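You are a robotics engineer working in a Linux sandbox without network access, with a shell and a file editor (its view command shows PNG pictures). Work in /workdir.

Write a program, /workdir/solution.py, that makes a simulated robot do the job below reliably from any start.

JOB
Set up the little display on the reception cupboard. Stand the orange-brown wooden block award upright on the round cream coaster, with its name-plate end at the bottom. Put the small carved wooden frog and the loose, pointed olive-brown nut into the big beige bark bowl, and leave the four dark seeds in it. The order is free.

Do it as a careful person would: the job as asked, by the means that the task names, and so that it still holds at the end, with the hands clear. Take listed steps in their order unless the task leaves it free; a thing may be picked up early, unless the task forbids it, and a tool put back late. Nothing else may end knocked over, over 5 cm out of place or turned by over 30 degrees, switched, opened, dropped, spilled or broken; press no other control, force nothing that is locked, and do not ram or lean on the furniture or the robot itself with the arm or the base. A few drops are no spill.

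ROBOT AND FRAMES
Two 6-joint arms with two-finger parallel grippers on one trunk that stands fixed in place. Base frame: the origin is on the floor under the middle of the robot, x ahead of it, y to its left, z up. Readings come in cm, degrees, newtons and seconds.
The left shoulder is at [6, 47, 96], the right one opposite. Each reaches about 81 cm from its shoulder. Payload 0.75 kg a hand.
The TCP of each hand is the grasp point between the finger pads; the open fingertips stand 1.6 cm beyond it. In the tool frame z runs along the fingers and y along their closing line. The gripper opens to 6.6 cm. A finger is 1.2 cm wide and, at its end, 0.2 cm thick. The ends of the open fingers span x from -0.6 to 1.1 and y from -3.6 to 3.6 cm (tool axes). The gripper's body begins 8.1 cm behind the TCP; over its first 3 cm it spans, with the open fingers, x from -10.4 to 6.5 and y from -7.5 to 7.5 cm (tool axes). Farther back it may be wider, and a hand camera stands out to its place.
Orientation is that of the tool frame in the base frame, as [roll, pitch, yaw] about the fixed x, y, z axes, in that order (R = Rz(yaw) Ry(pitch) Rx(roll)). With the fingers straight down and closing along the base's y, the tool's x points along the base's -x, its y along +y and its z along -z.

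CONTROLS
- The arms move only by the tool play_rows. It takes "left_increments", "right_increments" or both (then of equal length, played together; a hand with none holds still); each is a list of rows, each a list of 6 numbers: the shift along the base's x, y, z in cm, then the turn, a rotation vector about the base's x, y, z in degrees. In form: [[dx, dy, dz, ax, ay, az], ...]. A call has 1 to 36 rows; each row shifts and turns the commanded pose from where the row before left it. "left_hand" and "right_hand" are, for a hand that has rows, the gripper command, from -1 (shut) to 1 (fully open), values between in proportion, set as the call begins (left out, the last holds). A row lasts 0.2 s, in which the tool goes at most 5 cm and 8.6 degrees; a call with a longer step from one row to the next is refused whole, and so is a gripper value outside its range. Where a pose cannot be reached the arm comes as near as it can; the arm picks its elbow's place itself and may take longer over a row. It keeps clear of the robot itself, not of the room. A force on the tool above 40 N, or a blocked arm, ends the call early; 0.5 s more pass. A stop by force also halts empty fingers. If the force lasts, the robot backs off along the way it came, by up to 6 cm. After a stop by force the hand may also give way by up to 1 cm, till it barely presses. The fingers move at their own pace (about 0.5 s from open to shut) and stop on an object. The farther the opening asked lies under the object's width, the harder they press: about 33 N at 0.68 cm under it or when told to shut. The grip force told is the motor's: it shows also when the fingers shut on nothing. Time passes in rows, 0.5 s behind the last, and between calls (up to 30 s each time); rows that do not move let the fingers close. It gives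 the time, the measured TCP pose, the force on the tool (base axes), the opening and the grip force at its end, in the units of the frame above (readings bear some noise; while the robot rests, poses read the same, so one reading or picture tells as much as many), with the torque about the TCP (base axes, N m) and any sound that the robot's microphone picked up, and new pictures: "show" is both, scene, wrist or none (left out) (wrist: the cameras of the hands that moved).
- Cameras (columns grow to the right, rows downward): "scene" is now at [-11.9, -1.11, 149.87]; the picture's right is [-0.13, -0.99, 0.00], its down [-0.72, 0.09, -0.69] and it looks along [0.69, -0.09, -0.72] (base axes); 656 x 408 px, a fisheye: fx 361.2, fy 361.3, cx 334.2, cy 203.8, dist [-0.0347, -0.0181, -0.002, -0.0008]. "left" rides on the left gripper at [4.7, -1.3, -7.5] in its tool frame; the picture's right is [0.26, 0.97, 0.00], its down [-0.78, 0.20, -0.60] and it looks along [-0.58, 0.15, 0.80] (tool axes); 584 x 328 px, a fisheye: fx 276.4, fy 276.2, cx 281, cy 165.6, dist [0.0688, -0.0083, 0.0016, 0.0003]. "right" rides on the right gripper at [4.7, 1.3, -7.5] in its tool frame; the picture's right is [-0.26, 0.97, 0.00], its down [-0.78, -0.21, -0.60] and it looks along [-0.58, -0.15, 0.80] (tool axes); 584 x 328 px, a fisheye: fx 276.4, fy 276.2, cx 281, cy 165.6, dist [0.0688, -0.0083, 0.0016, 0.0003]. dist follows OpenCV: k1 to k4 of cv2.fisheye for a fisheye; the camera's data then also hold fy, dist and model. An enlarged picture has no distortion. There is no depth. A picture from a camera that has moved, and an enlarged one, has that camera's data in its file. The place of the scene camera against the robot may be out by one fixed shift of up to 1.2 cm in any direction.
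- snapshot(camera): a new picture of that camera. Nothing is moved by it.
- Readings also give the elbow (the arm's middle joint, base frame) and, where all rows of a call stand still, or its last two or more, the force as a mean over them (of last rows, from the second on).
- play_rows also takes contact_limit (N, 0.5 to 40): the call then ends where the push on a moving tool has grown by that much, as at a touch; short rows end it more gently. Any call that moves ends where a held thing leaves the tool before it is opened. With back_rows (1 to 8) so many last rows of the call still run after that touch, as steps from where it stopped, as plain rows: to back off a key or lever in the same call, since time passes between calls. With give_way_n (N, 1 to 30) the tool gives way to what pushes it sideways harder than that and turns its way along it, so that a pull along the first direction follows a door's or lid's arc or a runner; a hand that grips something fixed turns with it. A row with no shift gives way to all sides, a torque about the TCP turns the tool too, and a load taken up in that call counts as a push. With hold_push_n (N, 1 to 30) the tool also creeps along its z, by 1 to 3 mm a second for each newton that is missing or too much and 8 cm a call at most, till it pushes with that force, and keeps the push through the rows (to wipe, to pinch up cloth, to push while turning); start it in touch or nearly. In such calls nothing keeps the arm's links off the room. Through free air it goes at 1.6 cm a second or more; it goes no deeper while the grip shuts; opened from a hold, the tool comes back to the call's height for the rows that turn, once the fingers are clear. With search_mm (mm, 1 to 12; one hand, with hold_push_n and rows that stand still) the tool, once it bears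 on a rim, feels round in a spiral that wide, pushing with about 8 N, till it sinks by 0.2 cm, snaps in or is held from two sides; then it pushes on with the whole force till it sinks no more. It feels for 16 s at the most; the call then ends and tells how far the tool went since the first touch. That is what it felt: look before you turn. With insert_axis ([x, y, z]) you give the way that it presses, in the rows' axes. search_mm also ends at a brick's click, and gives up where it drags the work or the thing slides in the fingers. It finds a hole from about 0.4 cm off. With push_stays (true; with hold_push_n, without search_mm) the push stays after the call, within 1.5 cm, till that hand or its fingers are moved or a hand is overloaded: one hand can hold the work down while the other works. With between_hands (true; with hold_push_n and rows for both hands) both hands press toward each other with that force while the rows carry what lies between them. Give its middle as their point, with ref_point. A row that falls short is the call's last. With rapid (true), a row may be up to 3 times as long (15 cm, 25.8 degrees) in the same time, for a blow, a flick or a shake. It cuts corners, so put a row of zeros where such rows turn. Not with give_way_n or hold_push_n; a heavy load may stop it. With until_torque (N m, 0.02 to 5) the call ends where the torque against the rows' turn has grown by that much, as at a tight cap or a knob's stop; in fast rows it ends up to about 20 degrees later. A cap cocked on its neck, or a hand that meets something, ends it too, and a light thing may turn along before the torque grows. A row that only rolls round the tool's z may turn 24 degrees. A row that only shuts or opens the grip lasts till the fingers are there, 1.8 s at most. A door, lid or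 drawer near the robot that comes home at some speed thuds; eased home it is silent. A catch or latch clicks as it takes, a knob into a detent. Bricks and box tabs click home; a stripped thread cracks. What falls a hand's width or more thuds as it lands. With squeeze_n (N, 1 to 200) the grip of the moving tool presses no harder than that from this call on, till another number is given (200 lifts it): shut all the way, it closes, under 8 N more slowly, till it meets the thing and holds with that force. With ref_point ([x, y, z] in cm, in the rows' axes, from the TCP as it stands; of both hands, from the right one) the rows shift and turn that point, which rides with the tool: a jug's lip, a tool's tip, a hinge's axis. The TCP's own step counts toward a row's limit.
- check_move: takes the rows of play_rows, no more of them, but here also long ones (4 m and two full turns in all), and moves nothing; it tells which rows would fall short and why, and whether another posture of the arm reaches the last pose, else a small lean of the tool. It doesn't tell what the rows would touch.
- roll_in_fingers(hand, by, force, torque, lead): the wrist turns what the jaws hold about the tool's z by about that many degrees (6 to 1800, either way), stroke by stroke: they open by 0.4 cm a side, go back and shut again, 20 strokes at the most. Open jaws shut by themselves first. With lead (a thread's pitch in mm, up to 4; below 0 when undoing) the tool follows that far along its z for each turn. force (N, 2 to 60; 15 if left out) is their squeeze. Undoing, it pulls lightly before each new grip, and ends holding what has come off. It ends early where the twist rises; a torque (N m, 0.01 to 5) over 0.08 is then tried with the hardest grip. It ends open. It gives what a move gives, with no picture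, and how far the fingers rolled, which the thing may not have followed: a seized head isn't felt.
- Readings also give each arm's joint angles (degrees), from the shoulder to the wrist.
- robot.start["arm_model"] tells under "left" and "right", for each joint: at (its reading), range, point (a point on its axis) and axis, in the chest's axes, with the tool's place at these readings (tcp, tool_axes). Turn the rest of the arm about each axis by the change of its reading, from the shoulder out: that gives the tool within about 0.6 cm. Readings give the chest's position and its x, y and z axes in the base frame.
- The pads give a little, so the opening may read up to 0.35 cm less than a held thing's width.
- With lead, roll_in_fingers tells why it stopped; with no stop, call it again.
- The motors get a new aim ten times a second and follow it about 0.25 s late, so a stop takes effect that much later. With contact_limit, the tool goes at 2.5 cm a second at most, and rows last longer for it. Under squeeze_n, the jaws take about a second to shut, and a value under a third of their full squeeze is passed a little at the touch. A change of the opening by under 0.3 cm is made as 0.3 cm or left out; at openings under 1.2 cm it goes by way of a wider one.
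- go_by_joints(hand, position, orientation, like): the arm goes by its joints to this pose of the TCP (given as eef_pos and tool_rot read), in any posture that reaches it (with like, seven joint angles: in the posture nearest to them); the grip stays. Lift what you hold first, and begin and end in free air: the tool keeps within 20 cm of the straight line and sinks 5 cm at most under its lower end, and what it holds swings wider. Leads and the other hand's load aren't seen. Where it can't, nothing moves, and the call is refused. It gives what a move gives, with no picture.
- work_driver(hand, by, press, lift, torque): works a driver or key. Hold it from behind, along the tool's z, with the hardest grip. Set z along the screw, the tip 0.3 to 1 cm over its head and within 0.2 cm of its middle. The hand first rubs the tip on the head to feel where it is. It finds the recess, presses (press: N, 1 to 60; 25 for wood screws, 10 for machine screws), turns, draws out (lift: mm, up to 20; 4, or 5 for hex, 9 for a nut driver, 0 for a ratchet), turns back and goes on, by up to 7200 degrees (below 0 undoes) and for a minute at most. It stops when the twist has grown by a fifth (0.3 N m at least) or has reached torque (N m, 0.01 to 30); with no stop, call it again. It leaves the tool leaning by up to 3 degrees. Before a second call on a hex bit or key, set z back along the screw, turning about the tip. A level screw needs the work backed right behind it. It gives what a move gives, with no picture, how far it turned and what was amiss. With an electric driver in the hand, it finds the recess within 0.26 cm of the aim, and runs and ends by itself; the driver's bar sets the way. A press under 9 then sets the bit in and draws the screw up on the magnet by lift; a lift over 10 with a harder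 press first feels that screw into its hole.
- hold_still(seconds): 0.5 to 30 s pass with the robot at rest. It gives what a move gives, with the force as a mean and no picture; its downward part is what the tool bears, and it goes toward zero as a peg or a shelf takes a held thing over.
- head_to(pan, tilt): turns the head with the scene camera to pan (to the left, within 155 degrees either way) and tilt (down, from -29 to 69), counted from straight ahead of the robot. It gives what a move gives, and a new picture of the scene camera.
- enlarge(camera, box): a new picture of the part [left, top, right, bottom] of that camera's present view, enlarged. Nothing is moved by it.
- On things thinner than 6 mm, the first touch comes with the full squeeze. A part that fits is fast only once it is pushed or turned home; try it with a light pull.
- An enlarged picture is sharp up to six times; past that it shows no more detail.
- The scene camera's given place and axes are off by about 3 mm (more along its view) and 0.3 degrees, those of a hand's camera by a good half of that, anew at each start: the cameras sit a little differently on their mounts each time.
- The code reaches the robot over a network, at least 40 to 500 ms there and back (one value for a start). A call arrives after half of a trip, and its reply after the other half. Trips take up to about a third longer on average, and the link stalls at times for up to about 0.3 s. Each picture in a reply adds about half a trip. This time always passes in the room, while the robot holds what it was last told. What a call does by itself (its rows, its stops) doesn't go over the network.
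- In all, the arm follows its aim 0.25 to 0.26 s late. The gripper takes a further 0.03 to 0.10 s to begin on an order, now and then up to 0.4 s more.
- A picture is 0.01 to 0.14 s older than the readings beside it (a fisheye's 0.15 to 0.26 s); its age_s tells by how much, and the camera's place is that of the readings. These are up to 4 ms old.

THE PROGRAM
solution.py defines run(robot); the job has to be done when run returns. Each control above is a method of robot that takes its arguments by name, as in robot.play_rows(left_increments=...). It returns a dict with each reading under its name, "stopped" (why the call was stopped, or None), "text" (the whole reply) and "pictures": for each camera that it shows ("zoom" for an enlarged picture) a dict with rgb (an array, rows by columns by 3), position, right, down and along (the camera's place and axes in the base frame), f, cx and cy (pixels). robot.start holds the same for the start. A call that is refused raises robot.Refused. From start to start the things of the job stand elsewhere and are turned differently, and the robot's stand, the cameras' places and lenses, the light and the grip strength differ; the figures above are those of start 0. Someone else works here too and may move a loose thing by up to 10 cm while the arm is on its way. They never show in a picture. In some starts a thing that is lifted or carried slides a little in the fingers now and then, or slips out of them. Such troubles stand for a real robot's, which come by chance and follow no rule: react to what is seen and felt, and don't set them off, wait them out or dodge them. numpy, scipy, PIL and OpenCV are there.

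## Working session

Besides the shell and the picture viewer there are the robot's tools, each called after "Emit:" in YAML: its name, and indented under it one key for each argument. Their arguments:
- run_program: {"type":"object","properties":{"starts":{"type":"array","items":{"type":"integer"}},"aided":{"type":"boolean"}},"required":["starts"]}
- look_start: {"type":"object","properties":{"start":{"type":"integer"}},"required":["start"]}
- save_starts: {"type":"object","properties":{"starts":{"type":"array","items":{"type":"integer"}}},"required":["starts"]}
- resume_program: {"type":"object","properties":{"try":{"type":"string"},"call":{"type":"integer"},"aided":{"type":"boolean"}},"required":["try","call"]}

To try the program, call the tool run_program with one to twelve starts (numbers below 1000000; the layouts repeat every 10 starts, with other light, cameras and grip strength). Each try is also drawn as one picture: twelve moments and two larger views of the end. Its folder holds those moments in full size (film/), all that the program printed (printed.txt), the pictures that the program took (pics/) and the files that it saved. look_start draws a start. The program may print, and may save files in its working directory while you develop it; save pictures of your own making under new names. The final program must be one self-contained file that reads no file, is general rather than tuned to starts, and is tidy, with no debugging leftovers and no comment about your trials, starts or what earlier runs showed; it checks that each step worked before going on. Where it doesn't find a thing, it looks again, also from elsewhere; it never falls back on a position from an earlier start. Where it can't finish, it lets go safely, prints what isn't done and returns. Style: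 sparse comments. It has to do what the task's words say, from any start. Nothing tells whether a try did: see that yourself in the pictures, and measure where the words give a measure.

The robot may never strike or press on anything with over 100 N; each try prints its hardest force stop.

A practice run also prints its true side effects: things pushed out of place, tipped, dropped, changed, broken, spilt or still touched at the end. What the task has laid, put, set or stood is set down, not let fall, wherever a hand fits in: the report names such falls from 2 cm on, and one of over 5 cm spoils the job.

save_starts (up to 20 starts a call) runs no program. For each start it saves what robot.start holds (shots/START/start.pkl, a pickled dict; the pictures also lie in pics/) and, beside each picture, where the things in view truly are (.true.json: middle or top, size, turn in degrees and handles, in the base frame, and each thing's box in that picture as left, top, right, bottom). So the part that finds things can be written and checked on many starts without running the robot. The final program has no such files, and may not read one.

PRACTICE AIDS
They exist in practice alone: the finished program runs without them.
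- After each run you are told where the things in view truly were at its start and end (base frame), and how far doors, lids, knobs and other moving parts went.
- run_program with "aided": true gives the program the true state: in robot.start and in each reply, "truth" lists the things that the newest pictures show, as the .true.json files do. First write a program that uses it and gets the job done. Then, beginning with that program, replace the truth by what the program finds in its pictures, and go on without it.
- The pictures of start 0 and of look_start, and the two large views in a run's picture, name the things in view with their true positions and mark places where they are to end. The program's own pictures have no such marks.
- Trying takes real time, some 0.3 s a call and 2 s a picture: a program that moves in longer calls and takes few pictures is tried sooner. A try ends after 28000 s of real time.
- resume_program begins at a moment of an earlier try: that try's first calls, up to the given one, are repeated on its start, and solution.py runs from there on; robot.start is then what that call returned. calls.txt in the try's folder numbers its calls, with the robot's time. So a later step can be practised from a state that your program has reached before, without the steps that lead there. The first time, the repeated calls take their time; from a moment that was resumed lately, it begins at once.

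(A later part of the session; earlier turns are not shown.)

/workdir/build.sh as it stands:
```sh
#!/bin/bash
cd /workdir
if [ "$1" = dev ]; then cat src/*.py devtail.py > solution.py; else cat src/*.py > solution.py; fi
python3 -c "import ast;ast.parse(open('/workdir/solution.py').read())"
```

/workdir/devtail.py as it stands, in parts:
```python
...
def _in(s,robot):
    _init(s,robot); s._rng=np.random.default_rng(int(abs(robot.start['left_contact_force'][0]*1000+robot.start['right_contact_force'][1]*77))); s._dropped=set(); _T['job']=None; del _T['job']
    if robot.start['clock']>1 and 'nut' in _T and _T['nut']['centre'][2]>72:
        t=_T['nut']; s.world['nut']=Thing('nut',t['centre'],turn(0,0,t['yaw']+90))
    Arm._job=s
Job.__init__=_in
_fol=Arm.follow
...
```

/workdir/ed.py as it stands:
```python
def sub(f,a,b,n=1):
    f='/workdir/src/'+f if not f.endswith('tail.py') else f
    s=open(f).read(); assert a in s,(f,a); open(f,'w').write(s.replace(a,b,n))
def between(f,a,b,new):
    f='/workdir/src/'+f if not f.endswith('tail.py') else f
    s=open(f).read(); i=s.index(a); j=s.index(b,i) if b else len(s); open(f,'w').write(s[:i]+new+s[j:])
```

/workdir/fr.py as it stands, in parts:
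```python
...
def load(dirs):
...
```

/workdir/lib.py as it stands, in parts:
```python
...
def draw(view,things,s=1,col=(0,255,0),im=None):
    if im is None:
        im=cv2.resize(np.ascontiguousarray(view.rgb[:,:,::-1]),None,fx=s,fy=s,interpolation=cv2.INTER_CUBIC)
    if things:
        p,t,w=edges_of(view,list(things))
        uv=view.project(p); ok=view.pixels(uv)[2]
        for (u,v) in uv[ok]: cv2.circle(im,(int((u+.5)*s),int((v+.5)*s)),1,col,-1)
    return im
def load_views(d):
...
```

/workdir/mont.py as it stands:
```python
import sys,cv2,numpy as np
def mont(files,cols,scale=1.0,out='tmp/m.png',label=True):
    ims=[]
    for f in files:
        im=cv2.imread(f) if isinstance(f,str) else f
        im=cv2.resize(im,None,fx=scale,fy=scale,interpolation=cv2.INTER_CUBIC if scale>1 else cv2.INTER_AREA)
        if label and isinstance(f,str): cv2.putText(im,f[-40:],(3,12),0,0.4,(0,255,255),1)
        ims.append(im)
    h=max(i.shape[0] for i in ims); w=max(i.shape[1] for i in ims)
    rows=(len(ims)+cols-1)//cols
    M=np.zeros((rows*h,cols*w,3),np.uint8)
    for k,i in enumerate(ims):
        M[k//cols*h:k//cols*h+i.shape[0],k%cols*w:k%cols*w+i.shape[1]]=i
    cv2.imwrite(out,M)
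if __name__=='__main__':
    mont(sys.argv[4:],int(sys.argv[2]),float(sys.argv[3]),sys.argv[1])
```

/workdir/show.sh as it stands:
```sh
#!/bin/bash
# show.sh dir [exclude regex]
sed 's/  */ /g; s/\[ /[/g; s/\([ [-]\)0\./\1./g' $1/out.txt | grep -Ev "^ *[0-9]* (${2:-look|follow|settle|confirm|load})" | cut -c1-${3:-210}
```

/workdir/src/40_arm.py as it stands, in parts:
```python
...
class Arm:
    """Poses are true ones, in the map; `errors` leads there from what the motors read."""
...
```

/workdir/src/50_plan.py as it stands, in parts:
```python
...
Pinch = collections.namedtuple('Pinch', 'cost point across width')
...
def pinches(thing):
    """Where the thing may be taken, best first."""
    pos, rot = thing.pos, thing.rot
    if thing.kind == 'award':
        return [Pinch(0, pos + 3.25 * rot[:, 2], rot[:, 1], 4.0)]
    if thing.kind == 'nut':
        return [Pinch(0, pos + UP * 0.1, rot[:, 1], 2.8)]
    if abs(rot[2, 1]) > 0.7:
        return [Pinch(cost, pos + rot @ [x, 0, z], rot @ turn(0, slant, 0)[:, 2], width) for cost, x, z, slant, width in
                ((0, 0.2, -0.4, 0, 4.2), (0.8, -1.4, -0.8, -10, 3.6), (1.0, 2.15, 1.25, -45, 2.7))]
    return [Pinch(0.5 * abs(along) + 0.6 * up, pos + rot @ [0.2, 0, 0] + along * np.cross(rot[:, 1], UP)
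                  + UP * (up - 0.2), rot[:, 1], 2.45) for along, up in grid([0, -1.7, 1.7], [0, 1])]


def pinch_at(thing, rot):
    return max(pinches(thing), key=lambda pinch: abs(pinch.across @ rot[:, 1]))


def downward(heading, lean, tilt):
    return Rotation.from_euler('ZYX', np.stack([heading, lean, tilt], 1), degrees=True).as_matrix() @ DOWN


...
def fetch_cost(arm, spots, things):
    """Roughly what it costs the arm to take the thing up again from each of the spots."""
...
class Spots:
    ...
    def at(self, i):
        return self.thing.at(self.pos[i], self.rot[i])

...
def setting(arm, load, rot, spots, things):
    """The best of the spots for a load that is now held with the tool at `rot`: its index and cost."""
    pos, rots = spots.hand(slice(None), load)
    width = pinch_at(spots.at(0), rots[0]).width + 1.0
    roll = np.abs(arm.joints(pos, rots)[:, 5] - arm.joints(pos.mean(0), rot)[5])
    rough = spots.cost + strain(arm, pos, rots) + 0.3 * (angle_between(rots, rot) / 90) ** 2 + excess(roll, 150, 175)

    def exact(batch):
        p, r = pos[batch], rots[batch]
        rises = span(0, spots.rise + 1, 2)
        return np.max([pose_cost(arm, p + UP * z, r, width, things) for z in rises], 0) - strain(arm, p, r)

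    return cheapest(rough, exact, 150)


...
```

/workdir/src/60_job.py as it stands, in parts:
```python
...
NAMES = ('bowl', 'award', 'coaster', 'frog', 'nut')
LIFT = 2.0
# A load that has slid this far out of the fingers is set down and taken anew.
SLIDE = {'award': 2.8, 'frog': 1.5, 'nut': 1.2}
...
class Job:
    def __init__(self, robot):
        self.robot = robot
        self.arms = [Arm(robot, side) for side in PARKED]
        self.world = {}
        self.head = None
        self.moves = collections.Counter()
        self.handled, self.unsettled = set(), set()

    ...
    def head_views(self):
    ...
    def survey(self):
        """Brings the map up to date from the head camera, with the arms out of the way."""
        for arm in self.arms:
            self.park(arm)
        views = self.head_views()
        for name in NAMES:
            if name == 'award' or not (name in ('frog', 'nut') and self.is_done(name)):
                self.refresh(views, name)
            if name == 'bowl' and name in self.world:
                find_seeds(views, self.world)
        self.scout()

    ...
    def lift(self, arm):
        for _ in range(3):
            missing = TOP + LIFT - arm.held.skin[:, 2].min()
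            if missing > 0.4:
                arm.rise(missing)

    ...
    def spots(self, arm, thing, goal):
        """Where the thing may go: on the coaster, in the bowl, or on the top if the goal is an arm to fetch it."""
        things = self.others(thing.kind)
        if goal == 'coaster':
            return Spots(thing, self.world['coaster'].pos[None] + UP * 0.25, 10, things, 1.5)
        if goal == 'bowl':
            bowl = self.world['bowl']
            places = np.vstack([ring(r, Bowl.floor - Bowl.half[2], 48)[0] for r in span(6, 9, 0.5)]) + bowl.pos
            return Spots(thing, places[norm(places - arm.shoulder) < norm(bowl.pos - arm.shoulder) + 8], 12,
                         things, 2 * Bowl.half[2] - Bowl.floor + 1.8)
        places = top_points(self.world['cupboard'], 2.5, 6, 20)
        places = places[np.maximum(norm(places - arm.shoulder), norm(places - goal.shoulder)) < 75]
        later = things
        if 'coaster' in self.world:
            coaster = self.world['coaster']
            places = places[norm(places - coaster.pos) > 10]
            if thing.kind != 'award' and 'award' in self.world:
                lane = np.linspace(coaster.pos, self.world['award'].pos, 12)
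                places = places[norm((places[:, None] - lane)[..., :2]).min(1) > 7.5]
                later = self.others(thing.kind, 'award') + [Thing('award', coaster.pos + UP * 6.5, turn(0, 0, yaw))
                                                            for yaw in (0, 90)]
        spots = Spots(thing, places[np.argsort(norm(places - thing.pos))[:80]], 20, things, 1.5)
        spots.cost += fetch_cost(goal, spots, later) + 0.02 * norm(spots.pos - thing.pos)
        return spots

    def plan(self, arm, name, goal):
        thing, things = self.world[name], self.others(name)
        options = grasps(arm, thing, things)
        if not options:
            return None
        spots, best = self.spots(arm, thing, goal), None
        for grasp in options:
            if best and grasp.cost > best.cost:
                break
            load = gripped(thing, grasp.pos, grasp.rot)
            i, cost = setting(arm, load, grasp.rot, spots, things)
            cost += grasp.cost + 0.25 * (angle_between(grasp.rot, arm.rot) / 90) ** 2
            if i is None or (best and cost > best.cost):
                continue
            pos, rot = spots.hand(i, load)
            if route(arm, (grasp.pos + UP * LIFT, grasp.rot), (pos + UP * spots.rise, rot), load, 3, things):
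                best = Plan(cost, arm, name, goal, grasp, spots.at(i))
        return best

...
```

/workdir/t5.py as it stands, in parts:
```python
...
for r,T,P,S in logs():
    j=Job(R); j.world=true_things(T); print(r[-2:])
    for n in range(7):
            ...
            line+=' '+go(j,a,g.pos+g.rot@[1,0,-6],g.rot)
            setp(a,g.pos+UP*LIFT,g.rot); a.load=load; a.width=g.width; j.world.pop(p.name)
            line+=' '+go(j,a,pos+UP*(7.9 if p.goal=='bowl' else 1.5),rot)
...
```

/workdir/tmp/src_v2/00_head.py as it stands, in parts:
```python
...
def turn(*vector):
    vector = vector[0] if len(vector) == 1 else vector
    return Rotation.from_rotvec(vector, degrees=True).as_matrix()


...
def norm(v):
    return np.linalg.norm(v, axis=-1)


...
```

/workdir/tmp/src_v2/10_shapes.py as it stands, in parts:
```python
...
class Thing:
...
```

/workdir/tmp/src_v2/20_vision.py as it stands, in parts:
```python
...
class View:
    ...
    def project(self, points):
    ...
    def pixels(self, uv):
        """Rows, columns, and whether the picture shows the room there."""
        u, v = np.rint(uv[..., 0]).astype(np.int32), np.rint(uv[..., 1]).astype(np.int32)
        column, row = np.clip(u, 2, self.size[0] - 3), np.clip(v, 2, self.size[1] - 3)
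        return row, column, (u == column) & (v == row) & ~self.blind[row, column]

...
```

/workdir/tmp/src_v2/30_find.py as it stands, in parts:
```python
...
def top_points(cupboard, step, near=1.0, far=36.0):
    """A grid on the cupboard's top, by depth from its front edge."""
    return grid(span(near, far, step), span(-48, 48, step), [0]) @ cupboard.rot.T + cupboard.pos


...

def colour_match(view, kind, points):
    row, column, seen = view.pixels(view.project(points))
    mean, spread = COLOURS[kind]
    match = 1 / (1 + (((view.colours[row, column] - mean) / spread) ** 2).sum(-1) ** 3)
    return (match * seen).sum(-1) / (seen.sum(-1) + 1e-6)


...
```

```bash
cd /workdir && ./show.sh runs/015_start23 "follow|settle" 190 | head -70
```

```text
 3 SURVEY t=246 cupboard [34.5 . 70. ] y6 s0.91 | bowl [52.9 -15.6 73.9] y-0 s0.85 | award [46.2 28.6 76.2] y27 s0.92 | coaster [44.8 28.4 70.3] y-0 s0.54 | frog [51.2 -31.7 71.2] y-23 s0.83
 3 PLAN left award coaster c0.1 g0.0 lean-8 tilt0 o6.6 [44.8 28.4 76.8]
 6 look l sc0.74 n1 d [.1 .9 .1] [2.3 -.5 -1. ] cal [. -. .1 2. 1.1 .5 -.1 .1 . ]
 8 look l sc0.74 n1 d [.3 .8 . ] [-.3 -.7 .4] cal [.4 -.1 .1 1.9 .5 .6 -.2 .5 . ]
 8 confirm award [46.3 28.7 76.2] y24 s0.70 ('award', .7) moved [.1 .1 . ]
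 10 look l sc0.76 n1 d [.1 .4 -.5] [-.2 .2 -.3] cal [.8 .2 .3 1.7 -.1 1.2 -.2 .8 -.1]
 10 confirm award [46.2 28.9 76.3] y29 s0.81 ('award', .81) moved [-.1 .2 . ]
 14 shut 4.0 hand moved [. . -.]
 17 load award d [-.1 . -.3] [-.5 1.4 .4] w 4.0 at [46.1 29.2 78.6] sc0.86 true [46.2, 26.9, 78.8] 1
 19 load award d [-. . -.] [-.1 . .2] w 4.0 at [44.9 28.1 78.5] sc0.86 true [45.0, 25.8, 78.7] 2
 22 load award d [. . .] [. -. .] w 4.0 at [44.9 28.1 78.5] sc0.87 true [45.0, 25.8, 78.7] 2
 22 look l sc0.00 n2 d [-. -.2 .1] [-.2 -.1 .1] cal [.8 .2 .3 1.7 -.1 1.2 -.2 .8 -.1]
 27 lower [. -. -.9] calls 3 base z 70.53
 32 look l sc0.73 n1 d [.1 .1 .2] [.1 -.4 .2] cal [.7 .1 .3 1.9 -.2 .9 -.3 .8 -.1]
 32 confirm award [44.9 28.3 76.8] y26 s0.77 ('award', .77) moved [.1 -.1 . ]
 35 SURVEY t=294 seeds 4 [('b', .86), ('a', .91), ('c', .68), ('f', .83)]
 35 PLAN right frog bowl c3.6 g1.1 lean-8 tilt0 o5.3 [54.6 -21.9 72.4]
 38 look r sc0.65 n1 d [-.3 1.8 -.2] [3.8 .8 -.9] cal [.3 .2 -. 3.7 -1.4 .3 .1 .2 -.1]
 40 look r sc0.65 n1 d [-1. .4 .1] [-.9 1.2 -.8] cal [.6 .1 .1 3. -.9 1.7 -.3 .6 . ]
 40 confirm frog [51.2 -31.7 71.2] y-27 s0.68 tilt90 ('frog', .68) moved [-. -. .]
 42 look r sc0.66 n1 d [-.1 -.1 .1] [-. -.4 .2] cal [.6 -. .2 2.9 -1. 1.7 -.5 .6 . ]
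 42 confirm frog [51.2 -31.7 71.2] y-28 s0.73 tilt90 ('frog', .73) moved [. . .]
 47 shut 3.13 hand moved [.2 . . ]
 49 load frog d [-.1 . -. ] [. 3.2 -.1] w 3.13 at [51.2 -31.5 73.4] sc0.59 true [51.5, -33.2, 73.3] 91
 50 STOP 341.6 stopped in row 8 (right hand): the held thing left the tool; the commanded pose is now the
 50 the frog slipped out of the fingers
 55 SURVEY t=349 frog [49.9 -33.6 71.2] y-36 s0.82 tilt90 seeds 4 [('b', .86), ('a', .91), ('c', .68)]
 55 PLAN right frog bowl c3.3 g1.1 lean-8 tilt0 o5.3 [54.6 -21.9 72.4]
 58 look r sc0.71 n1 d [-.1 .1 . ] [-.2 -.1 -.8] cal [.6 -.1 .3 2.8 -1.1 2.2 -.7 .7 .1]
 58 confirm frog [49.9 -33.6 71.2] y-38 s0.67 tilt90 ('frog', .67) moved [-. -. -.]
 60 look r sc0.66 n1 d [-. -. .] [. -. .3] cal [.6 -.1 .4 2.8 -1.2 2.2 -.8 .8 .1]
 60 confirm frog [49.9 -33.6 71.2] y-37 s0.73 tilt90 ('frog', .73) moved [. . .]
 66 shut .0 hand moved [-. .1 -.1]
 66 the fingers closed to .0 cm, not on the frog
 71 SURVEY t=400 frog [44.6 -32.6 71.2] y-39 s0.85 tilt90 seeds 4 [('b', .86), ('a', .92), ('c', .67), ('f', .2)]
 71 PLAN right frog bowl c2.9 g1.1 lean-8 tilt0 o5.3 [54.6 -21.9 72.4]
 74 look r sc0.67 n1 d [.1 .1 . ] [.1 -.5 -.5] cal [.5 -.2 .4 2.8 -1.5 2.3 -.9 .8 .1]
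 74 confirm frog [44.6 -32.6 71.2] y-40 s0.67 tilt90 ('frog', .67) moved [. . .]
 76 look r sc0.67 n1 d [-. -. -.1] [. -.1 -.2] cal [.5 -.2 .4 2.9 -1.6 2.4 -1. .8 . ]
 76 confirm frog [44.6 -32.6 71.2] y-40 s0.70 tilt90 ('frog', .7) moved [. -. .]
 82 shut 2.92 hand moved [-. . -.1]
 83 STOP 440.3 stopped in row 6 (right hand): the held thing left the tool; the commanded pose is now the
 83 the frog slipped out of the fingers
 88 SURVEY t=448 frog [44.1 -31.9 71.2] y-29 s0.89 tilt90 seeds 4 [('b', .86), ('a', .91), ('c', .67)]
 88 PLAN right frog bowl c2.9 g1.1 lean-8 tilt0 o5.3 [54.6 -21.9 72.4]
 91 look r sc0.71 n1 d [-.1 -.1 . ] [. -.2 .2] cal [.5 -.2 .5 2.9 -1.8 2.4 -1.1 .8 . ]
 91 confirm frog [44.2 -31.9 71.2] y-29 s0.68 tilt90 ('frog', .68) moved [. . -.]
 93 look r sc0.70 n1 d [. -.1 . ] [-. -.2 -.1] cal [.5 -.2 .5 2.9 -1.9 2.4 -1.2 .8 .1]
 93 confirm frog [44.2 -31.9 71.2] y-29 s0.69 tilt90 ('frog', .69) moved [. . -.]
 98 shut 3.29 hand moved [. . .]
100 load frog d [-.2 -. -. ] [. 2.4 -.1] w 3.29 at [44.2 -31.6 73.5] sc0.70 true [44.6, -33.5, 73.5] 90
102 load frog d [. -. -.] [.1 1.8 -.1] w 3.27 at [50.3 -34.8 74.2] sc0.67 true [50.6, -36.8, 74.2] 90
104 load frog d [. . .] [-. . -.] w 3.27 at [50.3 -33.5 80.8] sc0.65 true [50.6, -35.5, 80.8] 90
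106 load frog d [-. -. -.] [. -. .] w 3.27 at [53.3 -26.5 80.3] sc0.78 true [54.3, -28.0, 80.3] 90
108 load frog d [. . .] [. -. .] w 3.27 at [54.7 -22. 80.7] sc0.75 true [56.5, -23.9, 80.6] 93
111 load frog d [. . .] [-. -. -.] w 3.27 at [54.7 -22. 80.7] sc0.76 true [56.5, -23.9, 80.6] 93
111 look r sc0.70 n1 d [.6 -.4 .1] [-.4 -. -.2] cal [.1 -.3 .5 2.8 -1.5 2.2 -1. 1.1 .1]
118 lower [.1 . -.6] calls 3 base z 71.43
123 look r sc0.56 n1 d [-.1 .1 .1] [-.1 .1 .1] cal [. -.4 .5 2.7 -1.4 2.2 -1. 1.1 .1]
123 confirm frog [55.3 -22.2 72.4] y-153 s0.70 tilt90 ('frog', .7) moved [.6 .1 -. ]
126 SURVEY t=532 seeds 4 [('b', .87), ('a', .91), ('c', .68)]
126 END clock 532 cpu 111
```

```bash
cd /workdir && python3 - <<'E'
from lib import *
import glob
ims=[]
for o,v,W in load_views('runs/015_start23'):
    if o['n'] in (60,93):
        u,w=v.project(W['frog'].pos).astype(int)
        im=draw(v,[W['frog']],3)
        ims.append(cv2.copyMakeBorder(im,300,300,300,300,0)[w*3+60:w*3+540,u*3+20:u*3+580])
for f in ('v049_load.jpg','v100_load.jpg'):
    ims.append(cv2.resize(cv2.imread('runs/015_start23/'+f)[0:240,150:430],None,fx=2,fy=2,interpolation=cv2.INTER_CUBIC))
cv2.imwrite('tmp/m.png',np.vstack([np.hstack(ims[:2]),np.hstack(ims[2:])]))
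E
```

```text
(no output)
```

View /workdir/tmp/m.png

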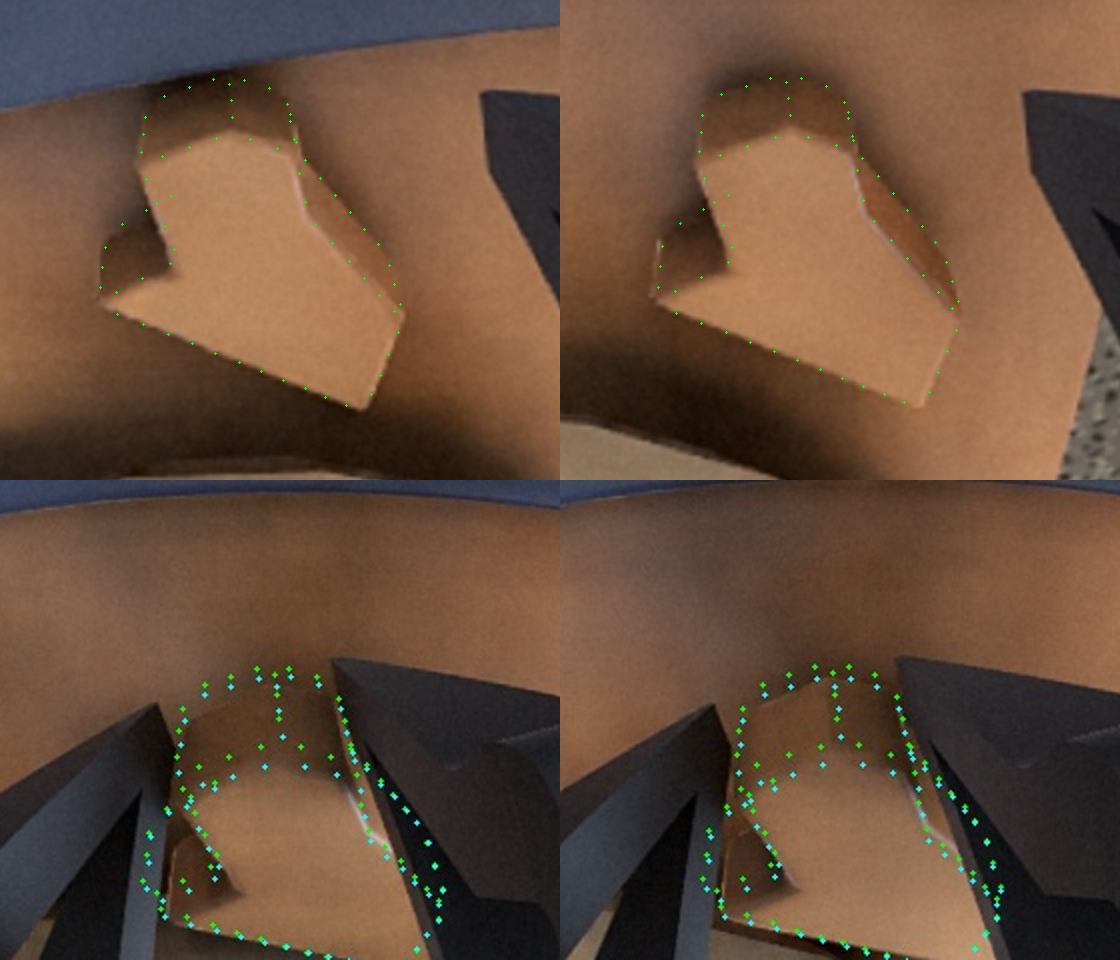

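```bash
cd /workdir && python3 - <<'E'
from ed import *
between('50_plan.py',"        return [Pinch(cost, pos + rot @ [x, 0, z]","    return [Pinch(0.5 * abs","""        return [Pinch(0, pos + rot @ [1.4, 0, 0], rot[:, 2], 5.0), Pinch(0.8, pos + rot @ [0.2, 0, -0.3], rot[:, 2], 4.6)]
""")
between('50_plan.py',"def pinch_at(","def downward(","")
sub('50_plan.py',"pinch_at(thing, rot)","pinches(thing)[0]")
sub('50_plan.py',"pinch_at(spots.at(0), rots[0]).width","pinches(spots.at(0))[0].width")
sub('devtail.py',"    Arm._job=s\n","""        s.world['award']=Thing('award',np.array(_T['award']['centre'])+[-.7,1.8,0],turn(0,0,_T['award']['yaw']))
    Arm._job=s
""")
E
./build.sh dev
```

```text
(no output)
```

Emit:
resume_program:
  try: "014_start23"
  call: 144
  aided: true

```text
start 23: the program ran to its end; ended at 450 s after 104 calls; force stops 0; side effects: none; picture: runs/016_start23/film.png
truly, at the start (base frame, cm): gum block award middle [42.5, -2.2, 76.2], turned 29.0 degrees; coaster middle [45.9, 26.7, 70.2], turned -127.0 degrees; wooden frog middle [41.7, -31.3, 72.5], turned -94.0 degrees; paperbark bowl middle [53.6, -17.3, 73.9], turned -135.0 degrees; bunya nut middle [48.9, 11.3, 71.2], turned -77.0 degrees; black bean seed middle [50.5, -14.1, 72.5], turned 75.0 degrees; black bean seed middle [50.4, -20.5, 72.5], turned -135.0 degrees; black bean seed middle [56.8, -14.2, 72.5], turned 5.0 degrees; black bean seed middle [56.8, -20.5, 72.5], turned -65.0 degrees
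truly, at the end (base frame, cm): gum block award middle [46.3, 26.5, 76.7], turned 26.0 degrees; coaster middle [45.9, 26.6, 70.2], turned -127.0 degrees; wooden frog middle [53.2, -23.4, 72.4], turned -91.0 degrees; paperbark bowl middle [53.9, -17.1, 73.9], turned -133.0 degrees; bunya nut middle [46.7, -15.1, 72.4], turned -96.0 degrees
truly, parts that move: screen standby key slides from 0 (shut) to 3 (open) mm: -0 at the start, -0 to -0 on the way, -0 at the end; screen next key slides from 0 (shut) to 3 (open) mm: -0 at the start, -0 to -0 on the way, -0 at the end; leaflet cupboard door turns from 0 (shut) to 100 (open) degrees: 0 at the start, 0 to 0 on the way, 0 at the end
```

```bash
cd /workdir && ./show.sh runs/016_start23 "follow|settle|look" 190 | head -50
```

```text
 3 SURVEY t=246 cupboard [34.5 . 70. ] y6 s0.91 | bowl [52.9 -15.6 73.9] y-0 s0.85 | coaster [44.8 28.4 70.3] y0 s0.55 | frog [51.2 -31.7 71.2] y-22 s0.82 tilt90 seeds 4 [('a', .91)]
 3 SHOVE frog [51.2 -31.7 71.2] y-22 s0.82 tilt90 from [46.3 -29.2 72.8] to [52. -32.4 72.8] z [.1 .1 -1. ]
 7 confirm frog [51.4 -31.6 71.2] y-29 s0.70 tilt90 ('frog', .7) moved [.2 .1 -. ]
 7 SHOVE frog [51.4 -31.6 71.2] y-29 s0.70 tilt90 from [46.7 -29.4 72.7] to [52.3 -32.6 72.7] z [.1 .2 -1. ]
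 8 shut .0 hand moved [-. -. -.]
 18 SURVEY t=286 frog [54.7 -32.1 71.2] y-32 s0.69 tilt90 seeds 4 [('b', .85), ('a', .91), ('c', .51)]
 18 PLAN right frog right c2.5 g1.8 lean-8 tilt-6 o6.6 [54.3 -36.1 71.2]
 21 confirm frog [54.8 -32.1 71.2] y-30 s0.74 tilt90 ('frog', .74) moved [.1 -. -. ]
 23 confirm frog [54.8 -32. 71.2] y-30 s0.78 tilt90 ('frog', .78) moved [-. . -.]
 29 shut 5.02 hand moved [-. . -.]
 31 SLID frog d [-. . .5] [. 2.3 -.1] w 4.94 at [54.6 -32.3 72.7] sc0.33 true [55.5, -34.1, 72.7] 92
 33 STOP 323.2 stopped in row 9 (right hand): the held thing left the tool; the commanded pose is now the
 33 the frog slipped out of the fingers
 38 SURVEY t=332 frog [54.7 -35. 71.2] y-56 s0.84 tilt90 seeds 4 [('b', .85), ('a', .91), ('c', .53)]
 38 PLAN right frog right c0.1 g0.0 lean0 tilt0 o6.6 [54.3 -36.1 71.2]
 41 confirm frog [54.6 -34.8 71.2] y-55 s0.84 tilt90 ('frog', .84) moved [-.1 .2 . ]
 43 confirm frog [54.5 -34.7 71.2] y-53 s0.82 tilt90 ('frog', .82) moved [-.1 .1 . ]
 48 shut 4.89 hand moved [-. -. -.1]
 51 SLID frog d [. -. -.8] [.1 .7 -.3] w 4.89 at [54. -34.8 74.1] sc0.65 true [54.3, -36.9, 74.1] 84
 53 load frog d [. -. .2] [-. .2 -.3] w 4.89 at [54. -36. 72.4] sc0.75 true [54.3, -38.1, 72.5] 84
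 54 load frog d [. -. .] [-. .6 -.1] w 4.89 at [54. -36. 72.3] sc0.72 true [54.2, -38.1, 72.4] 83
 60 lower [.3 -. -.2] calls 2 base z 70.67
 65 confirm frog [54.3 -36.1 71.2] y-52 s0.79 tilt90 ('frog', .79) moved [. . .]
 68 SURVEY t=388 frog [55.2 -36.6 71.2] y-49 s0.80 tilt90 seeds 4 [('b', .84), ('a', .92), ('c', .6), ('f', .8)]
 68 PLAN right frog bowl c2.2 g0.2 lean-16 tilt-0 o6.6 [52.1 -21.6 72.4]
 71 confirm frog [55.5 -36.8 71.2] y-51 s0.64 tilt90 ('frog', .64) moved [.2 -.2 -. ]
 73 confirm frog [55. -36.5 71.2] y-43 s0.60 tilt90 ('frog', .6) moved [-.4 .4 . ]
 78 shut 5.08 hand moved [-. -.2 -. ]
 81 SLID frog d [-.4 -.1 -1.2] [. -1.9 -.6] w 5.08 at [54.3 -36.6 74.5] sc0.68 true [54.6, -38.2, 74.4] 80
 83 load frog d [-. -. -.1] [. -.9 -.1] w 5.08 at [53.4 -34.7 80.6] sc0.75 true [53.7, -36.4, 80.3] 80
 85 load frog d [-. . -.] [. -. .] w 5.08 at [52.4 -28.1 81.2] sc0.71 true [52.8, -29.8, 81.0] 80
 87 load frog d [. -. .1] [-. -.7 -.2] w 5.08 at [52.2 -21.7 80.7] sc0.70 true [52.8, -23.5, 80.5] 80
 90 load frog d [. . .] [. -. .] w 5.08 at [52.2 -21.7 80.7] sc0.71 true [52.8, -23.5, 80.5] 80
 96 lower [.3 .1 -.2] calls 2 base z 71.75
101 confirm frog [52.1 -21.6 72.4] y-90 s0.82 tilt90 ('frog', .82) moved [. -. .]
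104 SURVEY t=449 seeds 4 [('b', .84), ('a', .92), ('c', .54)]
104 END clock 449 cpu 52
```

```bash
cd /workdir && python3 - <<'E'
from ed import *
sub('30_find.py',"def colour_match(","""def find_clutter(views, cupboard):
    \"\"\"Points of the top that lie under something that is not brown.\"\"\"
    points, covered = top_points(cupboard, 1.5, 2, 26), False
    for view in views:
        row, column, seen = view.pixels(view.project(points))
        covered = covered | seen & (view.colours[row, column, 0] < -0.3)
    return points[covered]


def colour_match(""")
sub('60_job.py',"        self.head = None\n        self.moves","        self.head, self.clutter = None, None\n        self.moves")
sub('60_job.py',"""        views = self.head_views()
        for name in NAMES:""","""        views = self.head_views()
        self.clutter = find_clutter(views, self.world['cupboard'])
        for name in NAMES:""")
sub('60_job.py',"""        spots.cost += fetch_cost(""","""        spots.cost += 2.0 * (norm(spots.pos[:, None] - self.clutter).min(1, initial=99) < 5)
        spots.cost += fetch_cost(""")
sub('60_job.py',"LIFT = 2.0\n","LIFT = {'award': 2.0, 'frog': 2.6, 'nut': 2.4}\n")
sub('60_job.py',"TOP + LIFT -","TOP + LIFT[arm.load.kind] -")
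sub('60_job.py',"UP * LIFT,","UP * LIFT[name],")
sub('devtail.py',"MODE=''","MODE='drop'")
E
sed -i 's/UP\*LIFT,/UP*LIFT[p.name],/; s/j=Job(R);/j=Job(R); j.clutter=np.zeros((0,3));/' t5.py; ./build.sh dev; python3 - <<'E'
from lib import *
ims=[]
for d in('runs/014_start20','runs/014_start26'):
    L=[x for x in load_views(d) if x[0]['tag']=='head'][:2]
    c=find_clutter([x[1] for x in L],L[0][2]['cupboard'])
    for o,v,W in L:
        im=np.ascontiguousarray(v.rgb[:,:,::-1])
        for u,w in v.project(c): cv2.circle(im,(int(u),int(w)),3,(0,255,0),-1)
        ims.append(cv2.resize(im,None,fx=.5,fy=.5))
cv2.imwrite('tmp/m.png',np.hstack(ims))
E
```

```text
(no output)
```

View /workdir/tmp/m.png

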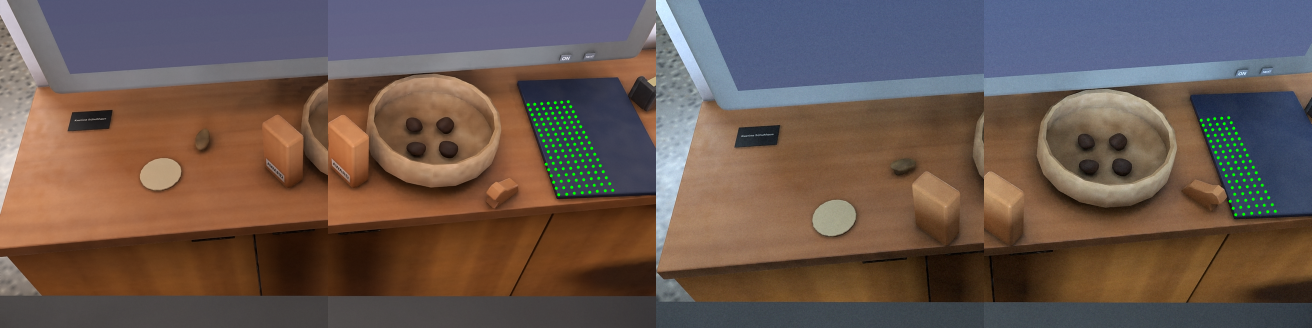

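Emit:
run_program:
  starts: [30,31,33,35,37,38]
  aided: true

```text
start 30: the program ran to its end; ended at 604 s after 322 calls; force stops 0; side effects: none; picture: runs/017_start30/film.png
truly, at the start (base frame, cm): gum block award middle [49.7, 2.5, 76.2], turned -140.0 degrees; coaster middle [49.2, 26.3, 70.2], turned -100.0 degrees; wooden frog middle [43.9, -26.0, 72.5], turned 128.0 degrees; paperbark bowl middle [57.2, -13.8, 73.9], turned -135.0 degrees; bunya nut middle [57.2, 19.0, 71.2], turned -95.0 degrees; black bean seed middle [54.0, -10.6, 72.5], turned 75.0 degrees; black bean seed middle [54.0, -17.0, 72.5], turned -135.0 degrees; black bean seed middle [60.4, -10.6, 72.5], turned 5.0 degrees; black bean seed middle [60.4, -17.0, 72.5], turned -65.0 degrees
truly, at the end (base frame, cm): gum block award middle [49.3, 25.9, 76.7], turned -139.0 degrees; coaster middle [49.2, 26.3, 70.2], turned -100.0 degrees; wooden frog middle [57.3, -20.4, 73.7], turned 179.0 degrees; paperbark bowl middle [57.2, -13.4, 73.9], turned -136.0 degrees; bunya nut middle [18.6, -2.8, 5.8], turned 42.0 degrees
truly, parts that move: map cupboard door turns from 0 (shut) to 100 (open) degrees: 0 at the start, 0 to 0 on the way, 0 at the end; leaflet cupboard door turns from 0 (shut) to 100 (open) degrees: 0 at the start, 0 to 0 on the way, 0 at the end; screen standby key slides from 0 (shut) to 3 (open) mm: -0 at the start, -0 to -0 on the way, -0 at the end; screen next key slides from 0 (shut) to 3 (open) mm: -0 at the start, -0 to -0 on the way, -0 at the end

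start 31: the program ran to its end; ended at 463 s after 247 calls; force stops 0; side effects: nut was dropped, not set down; bunya nut was let fall 8 cm into its place; picture: runs/017_start31/film.png
truly, at the start (base frame, cm): gum block award middle [42.1, -0.8, 76.2], turned -147.0 degrees; coaster middle [38.5, 20.4, 70.2], turned -169.0 degrees; wooden frog middle [44.4, -34.9, 72.5], turned -135.0 degrees; paperbark bowl middle [53.6, -17.3, 73.9], turned -135.0 degrees; bunya nut middle [44.0, 29.5, 71.2], turned 107.0 degrees; black bean seed middle [50.5, -14.1, 72.5], turned 75.0 degrees; black bean seed middle [50.4, -20.5, 72.5], turned -135.0 degrees; black bean seed middle [56.8, -14.2, 72.5], turned 5.0 degrees; black bean seed middle [56.8, -20.5, 72.5], turned -65.0 degrees
truly, at the end (base frame, cm): gum block award middle [38.5, 19.9, 76.7], turned -147.0 degrees; coaster middle [38.7, 20.3, 70.2], turned -169.0 degrees; wooden frog middle [47.3, -34.8, 71.2], turned -94.0 degrees; paperbark bowl middle [53.6, -17.3, 73.9], turned -135.0 degrees; bunya nut middle [62.7, -3.2, 71.1], turned 134.0 degrees
truly, parts that move: map cupboard door turns from 0 (shut) to 100 (open) degrees: 0 at the start, 0 to 0 on the way, 0 at the end; leaflet cupboard door turns from 0 (shut) to 100 (open) degrees: 0 at the start, 0 to 0 on the way, 0 at the end; screen standby key slides from 0 (shut) to 3 (open) mm: -0 at the start, -0 to -0 on the way, -0 at the end; screen next key slides from 0 (shut) to 3 (open) mm: -0 at the start, -0 to -0 on the way, -0 at the end

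start 33: the program ran to its end; ended at 550 s after 289 calls; force stops 5, the hardest at 44 N; side effects: none; picture: runs/017_start33/film.png
truly, at the start (base frame, cm): gum block award middle [42.5, -2.2, 76.2], turned 29.0 degrees; coaster middle [45.9, 26.7, 70.2], turned -127.0 degrees; wooden frog middle [41.7, -31.3, 72.5], turned -94.0 degrees; paperbark bowl middle [53.6, -17.3, 73.9], turned -135.0 degrees; bunya nut middle [48.9, 11.3, 71.2], turned -77.0 degrees; black bean seed middle [50.4, -20.5, 72.5], turned -135.0 degrees; black bean seed middle [50.5, -14.1, 72.5], turned 75.0 degrees; black bean seed middle [56.8, -20.5, 72.5], turned -65.0 degrees; black bean seed middle [56.8, -14.2, 72.5], turned 5.0 degrees; screen standby key middle [66.6, -44.4, 81.8], slid to -0.0 (shut 0.0, open 0.3)
truly, at the end (base frame, cm): gum block award middle [45.9, 26.5, 76.7], turned 51.0 degrees; coaster middle [45.9, 26.6, 70.2], turned -127.0 degrees; wooden frog middle [45.5, -32.5, 71.2], turned -114.0 degrees; paperbark bowl middle [53.6, -17.3, 73.9], turned -135.0 degrees; bunya nut middle [53.1, -9.6, 72.5], turned 129.0 degrees
truly, parts that move: screen standby key slides from 0 (shut) to 3 (open) mm: -0 at the start, -0 to -0 on the way, -0 at the end; map cupboard door turns from 0 (shut) to 100 (open) degrees: 0 at the start, 0 to 0 on the way, 0 at the end; leaflet cupboard door turns from 0 (shut) to 100 (open) degrees: 0 at the start, 0 to 0 on the way, 0 at the end; screen next key slides from 0 (shut) to 3 (open) mm: -0 at the start, -0 to -0 on the way, -0 at the end

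start 35: the program ran to its end; ended at 480 s after 232 calls; force stops 0; side effects: none; picture: runs/017_start35/film.png
truly, at the start (base frame, cm): gum block award middle [46.3, 3.2, 76.2], turned 117.0 degrees; coaster middle [47.5, 23.5, 70.2], turned -159.0 degrees; wooden frog middle [44.0, -30.1, 72.5], turned -44.0 degrees; paperbark bowl middle [57.2, -20.9, 73.9], turned -135.0 degrees; bunya nut middle [53.6, 6.8, 71.2], turned -100.0 degrees; black bean seed middle [54.0, -24.1, 72.5], turned -135.0 degrees; black bean seed middle [54.0, -17.7, 72.5], turned 75.0 degrees; black bean seed middle [60.4, -24.1, 72.5], turned -65.0 degrees; black bean seed middle [60.4, -17.7, 72.5], turned 5.0 degrees
truly, at the end (base frame, cm): gum block award middle [48.0, 22.9, 76.7], turned 117.0 degrees; coaster middle [47.5, 23.5, 70.2], turned -159.0 degrees; wooden frog middle [56.4, -26.9, 72.4], turned -87.0 degrees; paperbark bowl middle [56.9, -21.0, 73.9], turned -135.0 degrees; bunya nut middle [49.7, -19.7, 72.4], turned -86.0 degrees
truly, parts that move: map cupboard door turns from 0 (shut) to 100 (open) degrees: 0 at the start, 0 to 0 on the way, 0 at the end; leaflet cupboard door turns from 0 (shut) to 100 (open) degrees: 0 at the start, 0 to 0 on the way, 0 at the end; screen standby key slides from 0 (shut) to 3 (open) mm: -0 at the start, -0 to -0 on the way, -0 at the end; screen next key slides from 0 (shut) to 3 (open) mm: -0 at the start, -0 to -0 on the way, -0 at the end

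start 37: the program ran to its end; ended at 595 s after 313 calls; force stops 0; side effects: none; picture: runs/017_start37/film.png
truly, at the start (base frame, cm): gum block award middle [44.2, 6.2, 76.2], turned 65.0 degrees; coaster middle [39.5, 13.9, 70.2], turned -52.0 degrees; wooden frog middle [41.6, -33.3, 72.5], turned 36.0 degrees; paperbark bowl middle [53.6, -17.3, 73.9], turned -135.0 degrees; bunya nut middle [55.6, 7.0, 71.2], turned 11.0 degrees; black bean seed middle [50.5, -20.5, 72.5], turned -135.0 degrees; black bean seed middle [50.5, -14.1, 72.5], turned 75.0 degrees; black bean seed middle [56.8, -20.5, 72.5], turned -65.0 degrees; black bean seed middle [56.8, -14.2, 72.5], turned 5.0 degrees
truly, at the end (base frame, cm): gum block award middle [40.2, 14.1, 76.7], turned 65.0 degrees; coaster middle [39.5, 13.9, 70.2], turned -52.0 degrees; wooden frog middle [47.5, -18.2, 72.4], turned 180.0 degrees; paperbark bowl middle [53.6, -17.3, 73.9], turned -135.0 degrees; bunya nut middle [51.8, -25.0, 72.4], turned 1.0 degrees
truly, parts that move: leaflet cupboard door turns from 0 (shut) to 100 (open) degrees: 0 at the start, 0 to 0 on the way, 0 at the end; screen standby key slides from 0 (shut) to 3 (open) mm: -0 at the start, -0 to -0 on the way, -0 at the end; screen next key slides from 0 (shut) to 3 (open) mm: -0 at the start, -0 to -0 on the way, -0 at the end

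start 38: the program ran to its end; ended at 404 s after 220 calls; force stops 0; side effects: none; picture: runs/017_start38/film.png
truly, at the start (base frame, cm): gum block award middle [47.9, 5.1, 76.2], turned 55.0 degrees; coaster middle [45.5, 19.9, 70.2], turned -93.0 degrees; wooden frog middle [47.9, -38.5, 72.5], turned -135.0 degrees; paperbark bowl middle [57.2, -20.9, 73.9], turned -135.0 degrees; bunya nut middle [58.0, 9.9, 71.2], turned -70.0 degrees; black bean seed middle [54.0, -17.7, 72.5], turned 75.0 degrees; black bean seed middle [54.0, -24.0, 72.5], turned -135.0 degrees; black bean seed middle [60.4, -17.7, 72.5], turned 5.0 degrees; black bean seed middle [60.4, -24.1, 72.5], turned -65.0 degrees
truly, at the end (base frame, cm): gum block award middle [45.0, 20.0, 76.7], turned 56.0 degrees; coaster middle [45.6, 19.9, 70.2], turned -93.0 degrees; wooden frog middle [47.9, -38.5, 72.5], turned -135.0 degrees; paperbark bowl middle [57.2, -20.9, 73.9], turned -135.0 degrees; bunya nut middle [13.2, -12.4, 5.9], turned -70.0 degrees
truly, parts that move: map cupboard door turns from 0 (shut) to 100 (open) degrees: 0 at the start, 0 to 0 on the way, 0 at the end; leaflet cupboard door turns from 0 (shut) to 100 (open) degrees: 0 at the start, 0 to 0 on the way, 0 at the end; screen standby key slides from 0 (shut) to 3 (open) mm: -0 at the start, -0 to -0 on the way, -0 at the end; screen next key slides from 0 (shut) to 3 (open) mm: -0 at the start, -0 to -0 on the way, -0 at the end
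```

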